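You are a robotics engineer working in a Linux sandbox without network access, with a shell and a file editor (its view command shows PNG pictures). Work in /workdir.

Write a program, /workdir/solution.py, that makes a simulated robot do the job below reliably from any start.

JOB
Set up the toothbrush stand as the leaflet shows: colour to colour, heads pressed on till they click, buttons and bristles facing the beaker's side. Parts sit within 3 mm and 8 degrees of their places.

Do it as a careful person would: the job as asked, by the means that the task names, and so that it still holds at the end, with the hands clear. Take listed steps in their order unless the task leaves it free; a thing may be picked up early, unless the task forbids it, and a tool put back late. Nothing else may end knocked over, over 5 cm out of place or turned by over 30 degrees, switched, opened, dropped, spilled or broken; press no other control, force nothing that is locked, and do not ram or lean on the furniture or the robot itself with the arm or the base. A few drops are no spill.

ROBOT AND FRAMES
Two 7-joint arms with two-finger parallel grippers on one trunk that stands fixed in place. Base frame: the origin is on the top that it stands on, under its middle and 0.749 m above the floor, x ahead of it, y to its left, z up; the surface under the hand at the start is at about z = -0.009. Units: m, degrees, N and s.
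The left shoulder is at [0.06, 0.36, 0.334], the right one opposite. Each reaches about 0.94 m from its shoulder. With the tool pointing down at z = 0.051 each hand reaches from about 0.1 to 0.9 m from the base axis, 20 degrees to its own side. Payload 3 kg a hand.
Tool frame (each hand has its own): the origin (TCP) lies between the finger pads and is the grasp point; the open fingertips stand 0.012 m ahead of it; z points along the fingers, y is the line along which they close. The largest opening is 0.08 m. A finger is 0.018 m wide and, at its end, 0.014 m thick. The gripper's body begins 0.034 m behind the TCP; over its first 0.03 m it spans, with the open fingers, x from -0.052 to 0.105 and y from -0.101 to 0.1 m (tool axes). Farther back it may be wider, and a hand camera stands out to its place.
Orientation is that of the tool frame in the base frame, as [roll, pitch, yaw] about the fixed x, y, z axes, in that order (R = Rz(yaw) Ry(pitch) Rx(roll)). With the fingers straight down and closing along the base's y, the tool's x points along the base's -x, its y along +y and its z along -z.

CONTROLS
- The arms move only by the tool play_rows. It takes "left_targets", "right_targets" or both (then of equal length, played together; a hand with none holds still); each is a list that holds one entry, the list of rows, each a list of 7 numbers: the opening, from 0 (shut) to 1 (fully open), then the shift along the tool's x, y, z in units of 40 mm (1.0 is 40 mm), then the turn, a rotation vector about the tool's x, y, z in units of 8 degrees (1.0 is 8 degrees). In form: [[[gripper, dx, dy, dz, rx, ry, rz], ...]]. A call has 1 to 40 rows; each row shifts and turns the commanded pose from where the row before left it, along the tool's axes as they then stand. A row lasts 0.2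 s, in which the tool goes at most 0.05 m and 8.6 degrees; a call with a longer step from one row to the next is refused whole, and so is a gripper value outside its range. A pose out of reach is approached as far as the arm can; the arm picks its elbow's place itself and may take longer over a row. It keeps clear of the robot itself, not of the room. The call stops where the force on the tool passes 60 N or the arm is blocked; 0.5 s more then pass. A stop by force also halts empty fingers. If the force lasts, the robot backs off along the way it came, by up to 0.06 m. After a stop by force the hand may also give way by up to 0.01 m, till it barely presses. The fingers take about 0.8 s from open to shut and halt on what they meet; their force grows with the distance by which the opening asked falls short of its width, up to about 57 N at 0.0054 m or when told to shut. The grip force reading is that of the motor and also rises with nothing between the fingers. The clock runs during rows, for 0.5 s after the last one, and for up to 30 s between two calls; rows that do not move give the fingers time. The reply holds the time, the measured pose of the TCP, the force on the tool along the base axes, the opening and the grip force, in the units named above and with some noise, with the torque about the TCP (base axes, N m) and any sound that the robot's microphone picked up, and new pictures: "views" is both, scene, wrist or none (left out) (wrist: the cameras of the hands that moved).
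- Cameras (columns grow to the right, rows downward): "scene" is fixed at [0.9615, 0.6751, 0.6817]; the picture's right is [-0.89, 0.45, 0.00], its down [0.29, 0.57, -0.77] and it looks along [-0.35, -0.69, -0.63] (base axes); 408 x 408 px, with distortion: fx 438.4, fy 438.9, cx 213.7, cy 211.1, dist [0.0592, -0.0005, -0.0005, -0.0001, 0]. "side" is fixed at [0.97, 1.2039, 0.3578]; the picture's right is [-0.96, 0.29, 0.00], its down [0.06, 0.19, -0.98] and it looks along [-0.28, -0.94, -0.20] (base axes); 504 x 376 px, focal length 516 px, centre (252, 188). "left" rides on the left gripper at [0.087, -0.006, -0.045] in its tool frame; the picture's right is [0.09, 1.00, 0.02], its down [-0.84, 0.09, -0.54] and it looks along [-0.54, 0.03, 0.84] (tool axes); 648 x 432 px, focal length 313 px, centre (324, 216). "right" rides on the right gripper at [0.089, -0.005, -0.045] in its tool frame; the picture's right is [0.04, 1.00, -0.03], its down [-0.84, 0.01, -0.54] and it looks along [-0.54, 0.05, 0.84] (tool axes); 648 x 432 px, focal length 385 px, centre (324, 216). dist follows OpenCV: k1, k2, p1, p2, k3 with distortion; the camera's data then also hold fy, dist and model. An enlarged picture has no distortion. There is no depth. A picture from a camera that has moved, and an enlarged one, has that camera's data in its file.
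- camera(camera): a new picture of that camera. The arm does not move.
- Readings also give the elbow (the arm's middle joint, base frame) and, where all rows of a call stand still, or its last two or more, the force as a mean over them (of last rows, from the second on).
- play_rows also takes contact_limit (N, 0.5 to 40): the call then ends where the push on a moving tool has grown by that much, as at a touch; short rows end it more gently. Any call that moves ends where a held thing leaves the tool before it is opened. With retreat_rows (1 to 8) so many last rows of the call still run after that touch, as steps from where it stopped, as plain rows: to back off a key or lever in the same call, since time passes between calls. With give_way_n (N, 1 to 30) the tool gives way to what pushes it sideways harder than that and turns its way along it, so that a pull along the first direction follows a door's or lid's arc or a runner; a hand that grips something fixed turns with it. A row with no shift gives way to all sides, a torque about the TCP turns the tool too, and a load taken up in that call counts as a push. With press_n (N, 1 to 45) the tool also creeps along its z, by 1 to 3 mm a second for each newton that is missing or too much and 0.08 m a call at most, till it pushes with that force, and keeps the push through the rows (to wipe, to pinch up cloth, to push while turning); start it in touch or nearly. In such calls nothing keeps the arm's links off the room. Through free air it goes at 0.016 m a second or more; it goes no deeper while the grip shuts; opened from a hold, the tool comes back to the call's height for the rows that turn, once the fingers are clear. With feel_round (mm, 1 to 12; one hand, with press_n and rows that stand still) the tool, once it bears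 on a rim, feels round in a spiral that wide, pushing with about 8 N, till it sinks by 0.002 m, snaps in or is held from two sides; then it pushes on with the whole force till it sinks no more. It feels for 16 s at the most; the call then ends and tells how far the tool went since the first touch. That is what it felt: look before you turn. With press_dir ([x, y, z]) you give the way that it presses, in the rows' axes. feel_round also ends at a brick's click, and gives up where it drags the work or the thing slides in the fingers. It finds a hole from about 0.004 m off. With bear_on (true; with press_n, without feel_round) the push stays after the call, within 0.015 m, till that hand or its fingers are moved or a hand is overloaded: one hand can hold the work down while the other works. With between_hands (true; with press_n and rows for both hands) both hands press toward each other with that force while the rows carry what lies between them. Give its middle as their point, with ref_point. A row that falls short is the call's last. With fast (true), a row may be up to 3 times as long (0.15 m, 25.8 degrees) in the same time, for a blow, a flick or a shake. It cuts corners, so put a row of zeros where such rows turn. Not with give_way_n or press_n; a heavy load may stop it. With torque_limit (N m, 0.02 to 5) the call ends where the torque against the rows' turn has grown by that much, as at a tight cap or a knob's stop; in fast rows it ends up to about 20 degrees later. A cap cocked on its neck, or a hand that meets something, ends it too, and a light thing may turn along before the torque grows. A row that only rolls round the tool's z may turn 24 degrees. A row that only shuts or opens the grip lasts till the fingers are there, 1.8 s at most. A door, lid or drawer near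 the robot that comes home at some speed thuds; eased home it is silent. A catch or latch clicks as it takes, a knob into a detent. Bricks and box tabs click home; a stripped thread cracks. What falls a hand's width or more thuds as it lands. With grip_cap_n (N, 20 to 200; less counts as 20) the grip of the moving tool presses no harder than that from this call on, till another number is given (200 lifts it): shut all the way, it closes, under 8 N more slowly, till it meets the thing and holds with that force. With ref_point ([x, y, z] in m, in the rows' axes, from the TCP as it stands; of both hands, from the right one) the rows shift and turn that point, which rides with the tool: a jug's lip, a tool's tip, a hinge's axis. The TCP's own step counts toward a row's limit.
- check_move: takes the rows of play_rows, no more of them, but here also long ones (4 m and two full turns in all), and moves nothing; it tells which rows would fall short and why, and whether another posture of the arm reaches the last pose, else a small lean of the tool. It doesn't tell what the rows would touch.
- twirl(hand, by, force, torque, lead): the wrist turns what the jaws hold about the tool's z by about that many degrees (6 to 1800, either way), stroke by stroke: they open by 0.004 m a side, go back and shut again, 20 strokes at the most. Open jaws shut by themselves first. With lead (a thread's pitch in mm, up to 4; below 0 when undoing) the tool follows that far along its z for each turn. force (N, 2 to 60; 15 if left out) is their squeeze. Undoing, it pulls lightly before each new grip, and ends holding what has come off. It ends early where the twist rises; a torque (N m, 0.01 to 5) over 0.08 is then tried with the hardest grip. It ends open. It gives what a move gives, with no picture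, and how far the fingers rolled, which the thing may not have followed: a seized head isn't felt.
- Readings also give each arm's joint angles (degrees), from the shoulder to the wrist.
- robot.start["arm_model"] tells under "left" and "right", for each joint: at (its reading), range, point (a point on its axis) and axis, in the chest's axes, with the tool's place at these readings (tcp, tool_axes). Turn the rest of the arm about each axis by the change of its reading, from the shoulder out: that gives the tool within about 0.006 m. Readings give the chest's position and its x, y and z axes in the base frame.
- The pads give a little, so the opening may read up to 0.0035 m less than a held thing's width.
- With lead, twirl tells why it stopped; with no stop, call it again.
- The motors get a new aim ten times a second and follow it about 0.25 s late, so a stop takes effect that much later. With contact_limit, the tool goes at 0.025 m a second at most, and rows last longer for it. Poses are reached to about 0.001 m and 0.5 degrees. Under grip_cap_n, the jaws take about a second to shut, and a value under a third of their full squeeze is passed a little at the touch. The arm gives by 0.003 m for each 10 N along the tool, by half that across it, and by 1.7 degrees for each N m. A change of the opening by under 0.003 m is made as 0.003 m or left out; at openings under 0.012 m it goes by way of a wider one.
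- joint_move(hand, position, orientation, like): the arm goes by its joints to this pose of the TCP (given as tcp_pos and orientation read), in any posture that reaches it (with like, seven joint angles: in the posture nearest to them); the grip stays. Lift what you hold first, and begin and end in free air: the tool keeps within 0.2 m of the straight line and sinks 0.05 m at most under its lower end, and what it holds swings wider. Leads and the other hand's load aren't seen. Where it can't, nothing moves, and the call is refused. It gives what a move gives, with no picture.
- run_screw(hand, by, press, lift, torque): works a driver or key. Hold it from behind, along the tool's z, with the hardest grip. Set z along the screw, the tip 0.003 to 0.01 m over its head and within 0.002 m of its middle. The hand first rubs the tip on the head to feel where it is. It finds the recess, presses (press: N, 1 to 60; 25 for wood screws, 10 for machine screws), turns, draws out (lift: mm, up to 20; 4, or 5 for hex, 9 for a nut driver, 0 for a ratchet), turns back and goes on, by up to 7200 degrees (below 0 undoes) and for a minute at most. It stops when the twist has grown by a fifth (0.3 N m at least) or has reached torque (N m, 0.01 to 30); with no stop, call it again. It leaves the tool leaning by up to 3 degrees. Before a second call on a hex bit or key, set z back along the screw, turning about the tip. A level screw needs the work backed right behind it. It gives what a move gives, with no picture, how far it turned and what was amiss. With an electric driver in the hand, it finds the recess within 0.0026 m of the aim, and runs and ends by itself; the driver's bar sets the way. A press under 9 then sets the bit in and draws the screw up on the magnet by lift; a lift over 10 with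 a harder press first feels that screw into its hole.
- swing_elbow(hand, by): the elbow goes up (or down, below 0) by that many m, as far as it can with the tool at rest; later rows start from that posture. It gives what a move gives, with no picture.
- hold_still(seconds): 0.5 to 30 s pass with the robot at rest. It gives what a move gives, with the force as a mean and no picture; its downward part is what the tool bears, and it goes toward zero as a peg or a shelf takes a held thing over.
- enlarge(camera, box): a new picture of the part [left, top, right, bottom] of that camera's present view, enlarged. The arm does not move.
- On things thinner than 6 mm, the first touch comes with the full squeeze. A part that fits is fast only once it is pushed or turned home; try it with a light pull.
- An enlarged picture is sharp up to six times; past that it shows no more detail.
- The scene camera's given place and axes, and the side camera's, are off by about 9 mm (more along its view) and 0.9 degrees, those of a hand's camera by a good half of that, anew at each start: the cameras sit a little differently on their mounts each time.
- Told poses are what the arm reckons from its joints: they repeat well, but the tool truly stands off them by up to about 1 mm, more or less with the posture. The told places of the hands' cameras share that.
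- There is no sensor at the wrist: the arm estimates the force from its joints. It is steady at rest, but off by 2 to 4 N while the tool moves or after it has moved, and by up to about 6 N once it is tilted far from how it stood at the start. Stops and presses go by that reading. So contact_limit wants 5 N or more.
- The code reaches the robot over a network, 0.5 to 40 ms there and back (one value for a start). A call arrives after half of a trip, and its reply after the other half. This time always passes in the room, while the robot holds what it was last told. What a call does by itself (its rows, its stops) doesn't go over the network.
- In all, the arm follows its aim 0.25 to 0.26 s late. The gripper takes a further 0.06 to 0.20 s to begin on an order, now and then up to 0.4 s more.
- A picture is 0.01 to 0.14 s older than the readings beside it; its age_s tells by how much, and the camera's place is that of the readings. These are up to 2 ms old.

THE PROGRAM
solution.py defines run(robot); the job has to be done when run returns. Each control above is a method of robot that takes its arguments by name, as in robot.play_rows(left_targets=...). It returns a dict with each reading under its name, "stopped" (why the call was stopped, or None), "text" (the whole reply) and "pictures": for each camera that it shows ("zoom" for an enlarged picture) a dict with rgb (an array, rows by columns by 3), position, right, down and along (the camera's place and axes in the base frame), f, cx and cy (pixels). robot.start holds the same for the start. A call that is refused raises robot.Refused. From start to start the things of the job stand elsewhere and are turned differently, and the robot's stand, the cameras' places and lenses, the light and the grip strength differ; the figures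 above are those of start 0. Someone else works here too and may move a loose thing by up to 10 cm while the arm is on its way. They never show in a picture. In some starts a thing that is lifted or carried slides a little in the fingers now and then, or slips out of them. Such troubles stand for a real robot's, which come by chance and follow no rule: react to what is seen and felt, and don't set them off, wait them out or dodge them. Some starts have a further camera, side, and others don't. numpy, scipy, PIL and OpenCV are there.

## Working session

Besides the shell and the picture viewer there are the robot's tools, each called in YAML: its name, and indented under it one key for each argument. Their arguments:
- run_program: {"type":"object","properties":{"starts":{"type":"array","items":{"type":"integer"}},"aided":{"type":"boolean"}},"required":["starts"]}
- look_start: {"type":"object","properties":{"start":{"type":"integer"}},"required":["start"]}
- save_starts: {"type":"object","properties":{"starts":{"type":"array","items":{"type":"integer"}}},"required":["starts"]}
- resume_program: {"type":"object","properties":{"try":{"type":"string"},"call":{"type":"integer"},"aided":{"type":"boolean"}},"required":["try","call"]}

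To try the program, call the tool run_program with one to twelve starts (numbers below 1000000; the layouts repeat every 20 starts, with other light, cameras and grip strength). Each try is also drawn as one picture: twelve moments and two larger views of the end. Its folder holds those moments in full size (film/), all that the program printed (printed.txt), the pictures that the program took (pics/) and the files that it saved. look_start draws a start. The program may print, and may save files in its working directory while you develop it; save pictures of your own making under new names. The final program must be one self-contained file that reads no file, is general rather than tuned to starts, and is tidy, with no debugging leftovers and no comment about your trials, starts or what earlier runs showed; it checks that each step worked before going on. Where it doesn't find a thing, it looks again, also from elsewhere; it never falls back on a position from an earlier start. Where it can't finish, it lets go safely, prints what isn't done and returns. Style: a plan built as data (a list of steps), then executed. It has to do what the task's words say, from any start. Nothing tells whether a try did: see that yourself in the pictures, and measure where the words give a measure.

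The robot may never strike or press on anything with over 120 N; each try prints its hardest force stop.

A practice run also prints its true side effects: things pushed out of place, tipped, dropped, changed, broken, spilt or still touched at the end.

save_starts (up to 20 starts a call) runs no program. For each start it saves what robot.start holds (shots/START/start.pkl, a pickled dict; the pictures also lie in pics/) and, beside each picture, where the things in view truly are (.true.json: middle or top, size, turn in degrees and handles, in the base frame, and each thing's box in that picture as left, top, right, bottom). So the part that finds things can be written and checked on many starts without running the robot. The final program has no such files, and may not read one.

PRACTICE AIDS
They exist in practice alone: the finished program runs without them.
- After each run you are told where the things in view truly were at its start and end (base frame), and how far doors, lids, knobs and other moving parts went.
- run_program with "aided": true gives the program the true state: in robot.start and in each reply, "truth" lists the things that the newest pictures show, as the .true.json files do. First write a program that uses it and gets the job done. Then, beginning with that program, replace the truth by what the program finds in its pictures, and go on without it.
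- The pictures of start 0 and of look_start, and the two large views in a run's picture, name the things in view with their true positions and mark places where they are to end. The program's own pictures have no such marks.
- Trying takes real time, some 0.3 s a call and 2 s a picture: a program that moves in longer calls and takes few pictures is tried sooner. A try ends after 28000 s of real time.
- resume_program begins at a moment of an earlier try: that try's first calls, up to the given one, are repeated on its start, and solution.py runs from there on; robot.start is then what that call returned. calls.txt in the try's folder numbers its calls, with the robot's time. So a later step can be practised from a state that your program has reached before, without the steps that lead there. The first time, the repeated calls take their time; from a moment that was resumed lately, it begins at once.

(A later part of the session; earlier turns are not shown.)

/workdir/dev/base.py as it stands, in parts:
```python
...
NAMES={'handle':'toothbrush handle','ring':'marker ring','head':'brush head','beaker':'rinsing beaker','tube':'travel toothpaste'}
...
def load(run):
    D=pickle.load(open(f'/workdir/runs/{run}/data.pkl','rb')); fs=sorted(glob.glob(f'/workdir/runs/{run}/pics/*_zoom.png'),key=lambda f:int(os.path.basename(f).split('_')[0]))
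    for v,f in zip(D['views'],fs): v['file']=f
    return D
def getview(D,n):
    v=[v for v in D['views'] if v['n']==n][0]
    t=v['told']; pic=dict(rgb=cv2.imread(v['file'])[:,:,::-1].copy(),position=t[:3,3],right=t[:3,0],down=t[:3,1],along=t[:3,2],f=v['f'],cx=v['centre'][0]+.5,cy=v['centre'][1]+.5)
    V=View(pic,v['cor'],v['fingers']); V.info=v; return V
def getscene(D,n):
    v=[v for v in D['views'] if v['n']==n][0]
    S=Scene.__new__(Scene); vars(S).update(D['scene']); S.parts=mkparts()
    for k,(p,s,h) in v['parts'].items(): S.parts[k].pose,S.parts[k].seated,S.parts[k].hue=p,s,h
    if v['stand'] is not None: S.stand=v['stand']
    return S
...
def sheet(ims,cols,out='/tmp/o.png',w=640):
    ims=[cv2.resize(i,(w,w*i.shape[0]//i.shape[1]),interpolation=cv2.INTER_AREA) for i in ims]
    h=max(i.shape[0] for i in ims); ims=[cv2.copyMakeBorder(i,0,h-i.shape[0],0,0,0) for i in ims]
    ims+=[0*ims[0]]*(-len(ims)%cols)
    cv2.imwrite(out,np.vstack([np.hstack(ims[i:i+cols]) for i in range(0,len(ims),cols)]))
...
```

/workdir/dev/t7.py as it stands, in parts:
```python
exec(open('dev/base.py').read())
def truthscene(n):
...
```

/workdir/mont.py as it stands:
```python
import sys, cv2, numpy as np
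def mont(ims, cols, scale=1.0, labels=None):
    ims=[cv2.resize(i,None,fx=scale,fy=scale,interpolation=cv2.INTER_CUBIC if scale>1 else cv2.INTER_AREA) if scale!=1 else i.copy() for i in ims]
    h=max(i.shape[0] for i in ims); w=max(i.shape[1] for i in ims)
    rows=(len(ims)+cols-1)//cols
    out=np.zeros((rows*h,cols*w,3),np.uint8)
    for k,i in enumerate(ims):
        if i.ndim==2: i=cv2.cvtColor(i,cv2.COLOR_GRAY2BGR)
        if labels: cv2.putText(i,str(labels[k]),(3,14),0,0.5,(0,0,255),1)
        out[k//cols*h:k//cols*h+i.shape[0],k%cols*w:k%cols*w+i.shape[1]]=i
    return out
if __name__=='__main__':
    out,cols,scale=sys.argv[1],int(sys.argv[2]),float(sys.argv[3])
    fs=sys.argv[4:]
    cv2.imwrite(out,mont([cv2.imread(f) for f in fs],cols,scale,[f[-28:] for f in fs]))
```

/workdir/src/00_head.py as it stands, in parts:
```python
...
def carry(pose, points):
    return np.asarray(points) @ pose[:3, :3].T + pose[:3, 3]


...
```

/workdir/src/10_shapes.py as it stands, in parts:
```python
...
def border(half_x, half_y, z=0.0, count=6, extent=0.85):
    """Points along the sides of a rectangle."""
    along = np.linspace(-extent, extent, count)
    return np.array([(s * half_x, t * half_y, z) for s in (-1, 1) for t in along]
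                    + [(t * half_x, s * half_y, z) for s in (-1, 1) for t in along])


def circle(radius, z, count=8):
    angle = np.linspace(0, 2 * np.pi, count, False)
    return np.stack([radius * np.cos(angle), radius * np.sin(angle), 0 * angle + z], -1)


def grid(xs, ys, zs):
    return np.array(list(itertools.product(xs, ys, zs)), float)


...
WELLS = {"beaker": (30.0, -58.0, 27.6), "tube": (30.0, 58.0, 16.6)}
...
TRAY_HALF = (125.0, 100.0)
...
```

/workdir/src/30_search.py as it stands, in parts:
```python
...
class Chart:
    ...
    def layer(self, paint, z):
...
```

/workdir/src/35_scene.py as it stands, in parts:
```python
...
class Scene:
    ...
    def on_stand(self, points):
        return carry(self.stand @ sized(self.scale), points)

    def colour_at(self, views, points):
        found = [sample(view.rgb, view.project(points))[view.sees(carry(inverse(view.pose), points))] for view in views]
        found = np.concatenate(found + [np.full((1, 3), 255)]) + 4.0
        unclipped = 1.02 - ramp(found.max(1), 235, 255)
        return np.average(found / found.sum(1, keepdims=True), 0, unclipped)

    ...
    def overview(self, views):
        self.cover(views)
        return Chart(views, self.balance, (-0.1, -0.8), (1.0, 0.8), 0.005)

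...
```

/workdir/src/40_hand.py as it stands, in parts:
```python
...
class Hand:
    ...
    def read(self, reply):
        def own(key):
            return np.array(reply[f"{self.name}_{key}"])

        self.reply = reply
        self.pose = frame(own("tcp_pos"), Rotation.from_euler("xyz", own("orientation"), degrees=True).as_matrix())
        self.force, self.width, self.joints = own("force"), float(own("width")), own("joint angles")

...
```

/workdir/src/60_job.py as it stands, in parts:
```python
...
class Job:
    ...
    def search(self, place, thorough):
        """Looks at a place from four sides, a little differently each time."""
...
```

View /workdir/start0/pics/000_scene.png

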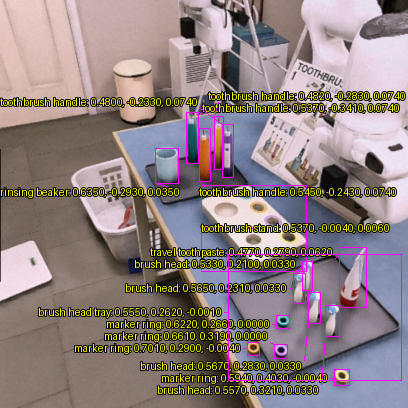

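```bash
cd /workdir && cat > /tmp/a.py <<'E'
exec(open('dev/base.py').read())
ims=[]
for r in (100,101,102,103,104,105,106,109):
    D=load(f'014_start{r}'); S=D['scene']; e=S['edge']
    print(r,[ (t['name'][-6:],round(cv2.pointPolygonTest(e,t['centre'][:2],True),3)) for t in D['start'] if t['name'] in NAMES.values() and cv2.pointPolygonTest(e,t['centre'][:2],True)<0.01])
    im=np.zeros((440,640,3),np.uint8)
    P=lambda p:(int(320-p[1]*400),int(420-p[0]*400))
    cv2.polylines(im,[np.array([P(p[0]) for p in e])],True,(0,255,0))
    for s in S['spots']: cv2.circle(im,P(s),2,(255,100,0),-1)
    for s in S['leaflet']: cv2.circle(im,P(s),1,(255,255,255),-1)
    for t in S['trays']: 
        for s in carry(t,border(*TRAY_HALF,0,20,1)): cv2.circle(im,P(s),1,(0,255,255),-1)
    for t in D['start']:
        if 'centre' in t: cv2.circle(im,P(t['centre']),4,(0,0,255),-1)
    cv2.putText(im,str(r),(5,20),0,.7,(0,0,255),2); ims.append(im)
sheet(ims,3,w=480)
print([ (t['name'],t.get('centre'),t.get('size')) for t in D['start'] if t['name'] not in NAMES.values()])
E
python3 /tmp/a.py
```

```text
100 [('r ring', -0.05), ('r ring', -0.132), ('r ring', -0.097), ('r ring', -0.044), ('h head', 0.001), ('h head', 0.006)]
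101 []
102 []
103 [('handle', -0.152), ('handle', -0.055), ('handle', -0.146), ('handle', -0.032), ('beaker', -0.13)]
104 []
105 [('r ring', -0.007), ('r ring', -0.101), ('hpaste', 0.009)]
106 []
109 []
[('toothbrush stand', [0.532, 0.09, 0.012], [0.229, 0.13, 0.027]), ('handle tray', [0.602, -0.233, 0.004], [0.209, 0.243, 0.011])]
```

View /tmp/o.png

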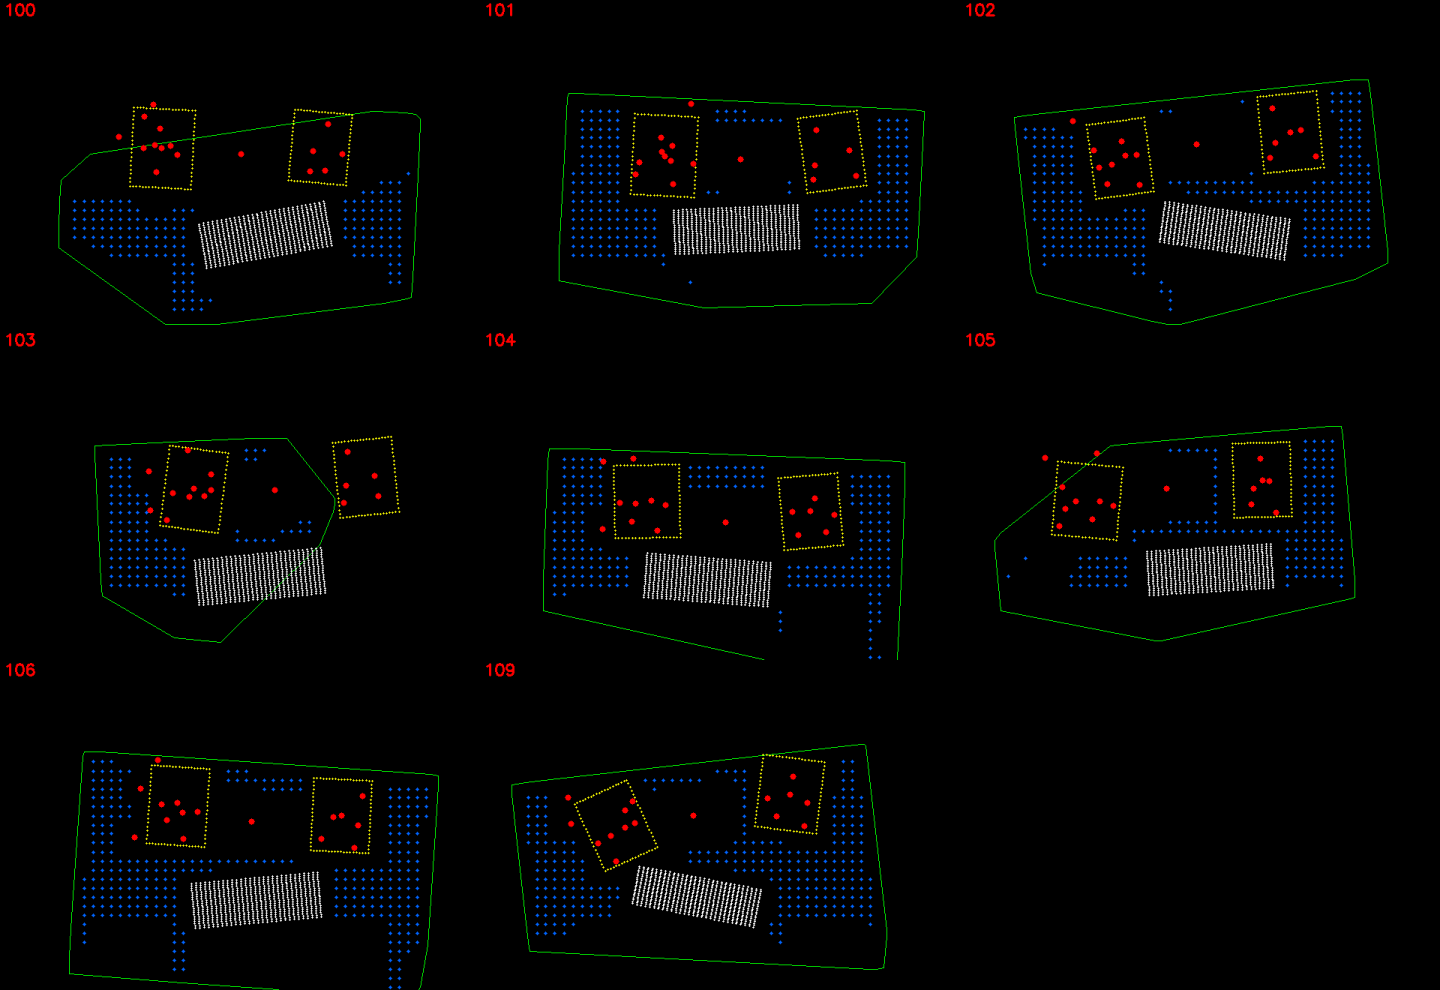

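```bash
cd /workdir && cat > /tmp/a.py <<'E'
exec(open('dev/base.py').read())
import re
ims=[]
for r in (100,103,105):
    D=load(f'014_start{r}')
    l=[x for x in open(f'runs/014_start{r}/log.txt') if 'STEP survey' in x][0]
    n=int(re.search(r'p(\d+)',l).group(1))
    S=getscene(D,n+1)
    V=[getview(D,k) for k in range(n+1,n+9)]
    ch=S.overview(V); L=ch.layer('table',S.table)
    ims+= [cv2.cvtColor(np.uint8(np.clip(L[::-1,::-1],0,1)*255),cv2.COLOR_GRAY2BGR), V[1].rgb[:,:,::-1],V[5].rgb[:,:,::-1],V[7].rgb[:,:,::-1]]
sheet(ims,4,w=400)
E
python3 /tmp/a.py
```

```text
(no output)
```

View /tmp/o.png

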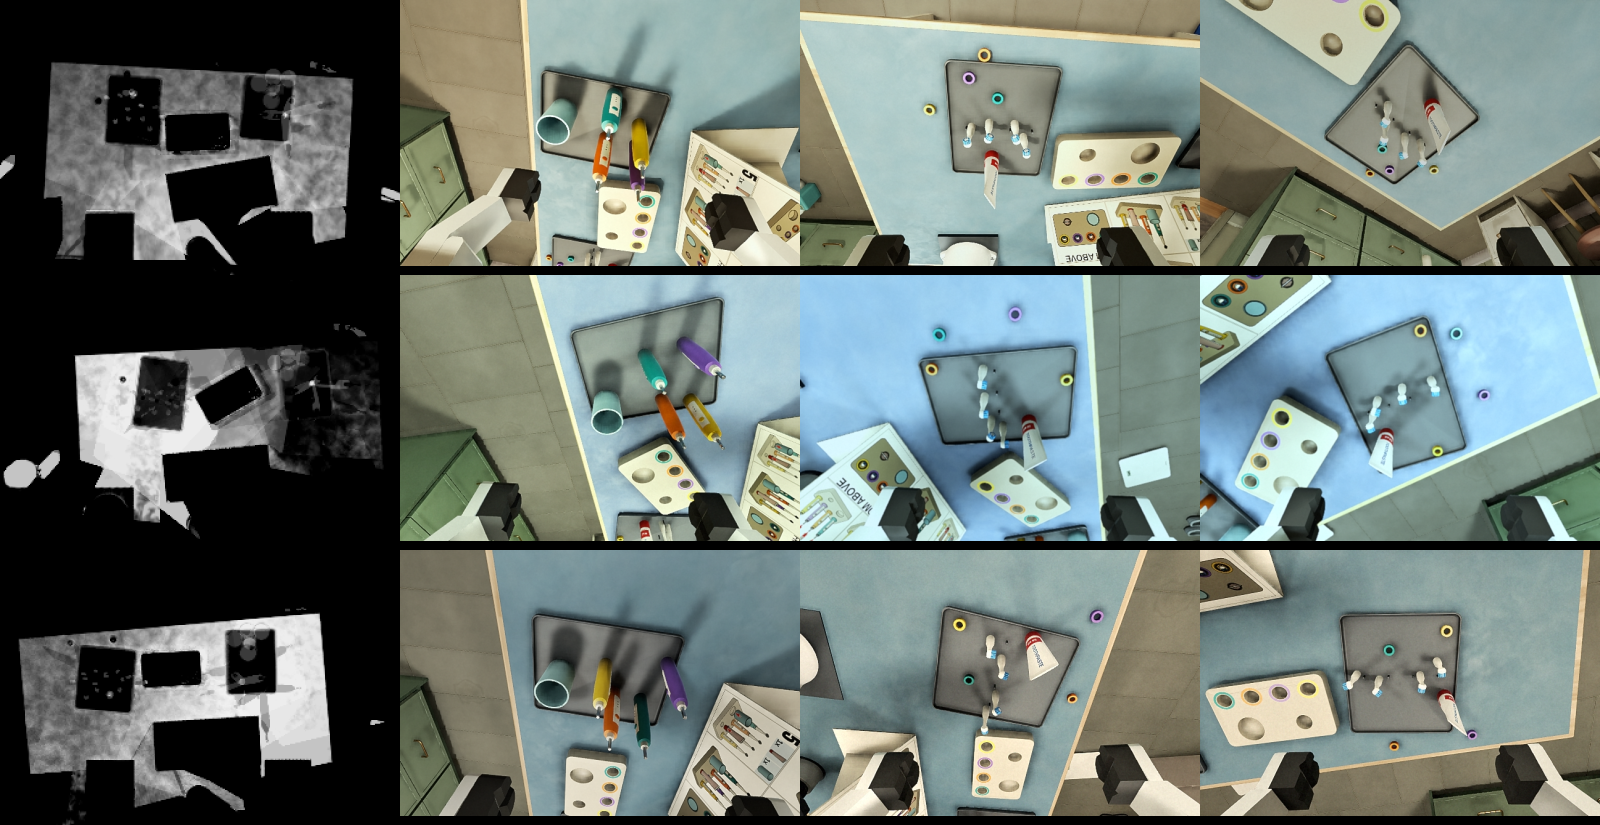

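```bash
cd /workdir && cat > /tmp/a.py <<'E'
exec(open('dev/base.py').read())
import re
np.set_printoptions(precision=2)
for r in (100,101,102,103,104,105,106,109):
    D=load(f'014_start{r}')
    l=[x for x in open(f'runs/014_start{r}/log.txt') if 'STEP survey' in x][0]
    n=int(re.search(r'p(\d+)',l).group(1))
    S=getscene(D,n+1)
    for h in('left','right'):
        V=[getview(D,k) for k in range(n-11,n+9)]; V=[v for v in V if v.info['hand']==h]
        top=S.on_stand(grid([0,55],[-100,-10,10,100],[0]))
        well=S.on_stand(circle(10, -8) + (*WELLS["beaker"][:2], 0))
        c=np.array([S.colour_at([v],well) for v in V]); c/=c[:,1:2]
        w=S.colour_at(V,well); bal=w[1]/(w*(0.95,1,1.14))
        t=S.colour_at(V,S.spots)
        f=lambda b:cv2.cvtColor(np.float32([[t*b]]),cv2.COLOR_RGB2HSV)[0,0,:2]
        print(r,h,np.median(c,0),c[:6].std(0),'table own',f(bal),'shared',f(S.balance))
E
python3 /tmp/a.py
```

```text
100 left [1.02 1.   0.84] [0.01 0.   0.02] table own [196.78   0.18] shared [193.38   0.17]
100 right [1.05 1.   0.82] [0.01 0.   0.02] table own [195.6   0.2] shared [188.     0.15]
101 left [1.07 1.   0.77] [0.01 0.   0.01] table own [211.81   0.27] shared [211.01   0.27]
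101 right [1.09 1.   0.76] [0.01 0.   0.01] table own [212.93   0.29] shared [212.91   0.28]
102 left [1.02 1.   0.9 ] [0.01 0.   0.02] table own [216.21   0.27] shared [214.67   0.28]
102 right [1.05 1.   0.9 ] [0.01 0.   0.01] table own [216.98   0.29] shared [218.51   0.28]
103 left [0.88 1.   0.92] [0.   0.   0.01] table own [212.28   0.22] shared [211.05   0.28]
103 right [1.   1.   0.83] [0.   0.   0.01] table own [211.4    0.21] shared [207.75   0.07]
104 left [1.02 1.   0.89] [0.01 0.   0.01] table own [200.06   0.38] shared [198.34   0.37]
104 right [1.01 1.   0.91] [0.01 0.   0.01] table own [200.07   0.42] shared [200.66   0.43]
105 left [1.07 1.   0.85] [0.01 0.   0.01] table own [190.8   0.2] shared [183.55   0.17]
105 right [1.04 1.   0.89] [0.01 0.   0.02] table own [190.68   0.21] shared [194.4    0.24]
106 left [0.96 1.   0.92] [0.   0.   0.02] table own [192.9    0.22] shared [192.42   0.24]
106 right [1.  1.  0.9] [0.   0.   0.02] table own [193.17   0.24] shared [191.44   0.21]
109 left [1.08 1.   0.69] [0.01 0.   0.01] table own [198.81   0.36] shared [193.79   0.34]
109 right [1.09 1.   0.75] [0.01 0.   0.01] table own [198.55   0.37] shared [202.54   0.39]
```

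```bash
cd /workdir && grep -n -i "force\|stop" runs/014_start104/calls.txt | cut -c1-200 | head -8; sed -n 1,4p runs/014_start104/calls.txt | cut -c1-200; ls runs/014_start104 runs/014_start104/film; cat runs/014_start104/printed.txt | head; python3 - <<'E'
exec(open('dev/base.py').read())
D=load('014_start104')
for v in D['views']:
    b=[t['centre'] for t in v['truth'] or [] if 'beaker' in t['name']]
    if b: print(v['n'],b[0],end='; ')
E
grep "STEP\|pick" runs/014_start104/log.txt | cut -c1-110 | grep pick
```

```text
1 0.1 s check_move
2 3.0 s play_rows
3 3.0 s enlarge
4 3.1 s check_move
runs/014_start104:
calls.txt
data.pkl
film
film.png
log.txt
pics
printed.txt
solution.py

runs/014_start104/film:
00_0s.png
01_28s.png
02_57s.png
03_95s.png
04_122s.png
05_157s.png
06_206s.png
07_259s.png
08_324s.png
09_429s.png
10_531s.png
11_594s.png
Setback: the beaker is not where it was.
The toothbrush stand is set up.
1 [0.488, -0.317, 0.041]; 2 [0.488, -0.317, 0.041]; 3 [0.488, -0.317, 0.041]; 4 [0.488, -0.317, 0.041]; 5 [0.488, -0.317, 0.041]; 6 [0.488, -0.317, 0.041]; 7 [0.488, -0.317, 0.041]; 8 [0.488, -0.317, 0.041]; 9 [0.488, -0.317, 0.041]; 10 [0.488, -0.317, 0.041]; 11 [0.488, -0.317, 0.041]; 12 [0.488, -0.317, 0.041]; 13 [0.488, -0.317, 0.041]; 14 [0.488, -0.317, 0.041]; 15 [0.488, -0.317, 0.041]; 16 [0.488, -0.317, 0.041]; 17 [0.488, -0.317, 0.041]; 18 [0.488, -0.317, 0.041]; 19 [0.488, -0.317, 0.041]; 20 [0.488, -0.317, 0.041]; 21 [0.488, -0.317, 0.041]; 22 [0.488, -0.317, 0.041]; 23 [0.488, -0.317, 0.041]; 24 [0.488, -0.317, 0.041]; 25 [0.488, -0.317, 0.041]; 26 [0.488, -0.317, 0.041]; 27 [0.488, -0.317, 0.041]; 28 [0.488, -0.317, 0.041]; 29 [0.488, -0.317, 0.041]; 30 [0.488, -0.317, 0.041]; 31 [0.488, -0.317, 0.041]; 32 [0.488, -0.317, 0.041]; 33 [0.488, -0.317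, 0.041]; 34 [0.488, -0.317, 0.041]; 35 [0.488, -0.317, 0.041]; 36 [0.488, -0.317, 0.041]; 37 [0.488, -0.317, 0.041]; 38 [0.488, -0.317, 0.041]; 39 [0.488, -0.317, 0.041]; 40 [0.488, -0.317, 0.041]; 41 [0.488, -0.317, 0.041]; 42 [0.488, -0.317, 0.041]; 43 [0.488, -0.317, 0.041]; 44 [0.488, -0.317, 0.041]; 45 [0.488, -0.317, 0.041]; 46 [0.488, -0.317, 0.041]; 47 [0.488, -0.317, 0.041]; 48 [0.488, -0.317, 0.041]; 49 [0.488, -0.317, 0.041]; 50 [0.488, -0.317, 0.041]; 51 [0.488, -0.317, 0.041]; 52 [0.488, -0.317, 0.041]; 53 [0.488, -0.317, 0.041]; 54 [0.488, -0.317, 0.041]; 55 [0.488, -0.317, 0.041]; 56 [0.488, -0.317, 0.041]; 57 [0.488, -0.317, 0.041]; 58 [0.488, -0.317, 0.041]; 59 [0.488, -0.317, 0.041]; 60 [0.488, -0.317, 0.041]; 61 [0.488, -0.317, 0.041]; 62 [0.488, -0.317, 0.041]; 63 [0.488, -0.317, 0.041]; 64 [0.488, -0.317, 0.041]; 65 [0.488, -0.317, 0.041]; 66 [0.487, -0.264, 0.041]; 67 [0.487, -0.264, 0.041]; 68 [0.487, -0.264, 0.041]; 69 [0.487, -0.264, 0.041]; 70 [0.487, -0.264, 0.041]; 71 [0.487, -0.264, 0.041]; 72 [0.443, -0.077, 0.086]; 73 [0.443, -0.077, 0.053]; 74 [0.443, -0.077, 0.053]; 75 [0.443, -0.077, 0.053]; 76 [0.443, -0.077, 0.053]; 77 [0.443, -0.077, 0.053]; 78 [0.443, -0.077, 0.053]; [93 p32] pick handle (teal) left 2.0 [ 366.2 -261.3  125.8] lean 0 turn -15 open 31.6
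[113 p35] pick handle (orange) right 1.5 [ 442.5 -240.3  124.9] lean 0 turn -0 open 31.8
[130 p38] pick handle (purple) right 1.8 [ 435.3 -380.3  126.2] lean 0 turn 180 open 31.8
[148 p41] pick handle (yellow) right 2.6 [ 376.7 -354.   125.9] lean 0 turn -0 open 31.8
[173 p46] pick ring (teal) left 1.1 [610.8 387.6  11.8] lean 0 turn -175 open 28.3
[190 p49] pick ring (orange) left 0.9 [621.5 290.4  12.5] lean 0 turn -178 open 28.4
[207 p52] pick ring (purple) left 1.1 [382.1 210.4  18. ] lean 12 turn -178 open 28.4
[224 p55] pick ring (yellow) left 2.4 [411.5 294.   20.1] lean 24 turn 28 open 28.2
[245 p58] pick head (teal) left 0.8 [464.8 181.8  54.1] lean 0 turn 15 open 25.2
[267 p60] pick head (orange) left 0.7 [479.6 228.4  54.2] lean 0 turn 15 open 25.2
[289 p62] pick head (purple) left 0.8 [469.5 282.2  54.2] lean 0 turn 105 open 31.6
[312 p64] pick head (yellow) left 0.7 [474.1 333.7  54. ] lean 0 turn 30 open 29.2
[357 p71] pick beaker right 2.3 [ 487.  -263.6   64.6] lean 12 turn -24 open 65.4
[377 p74] pick tube left 1.4 [387.1 392.2 107.5] lean 0 turn -0 open 52.7
```

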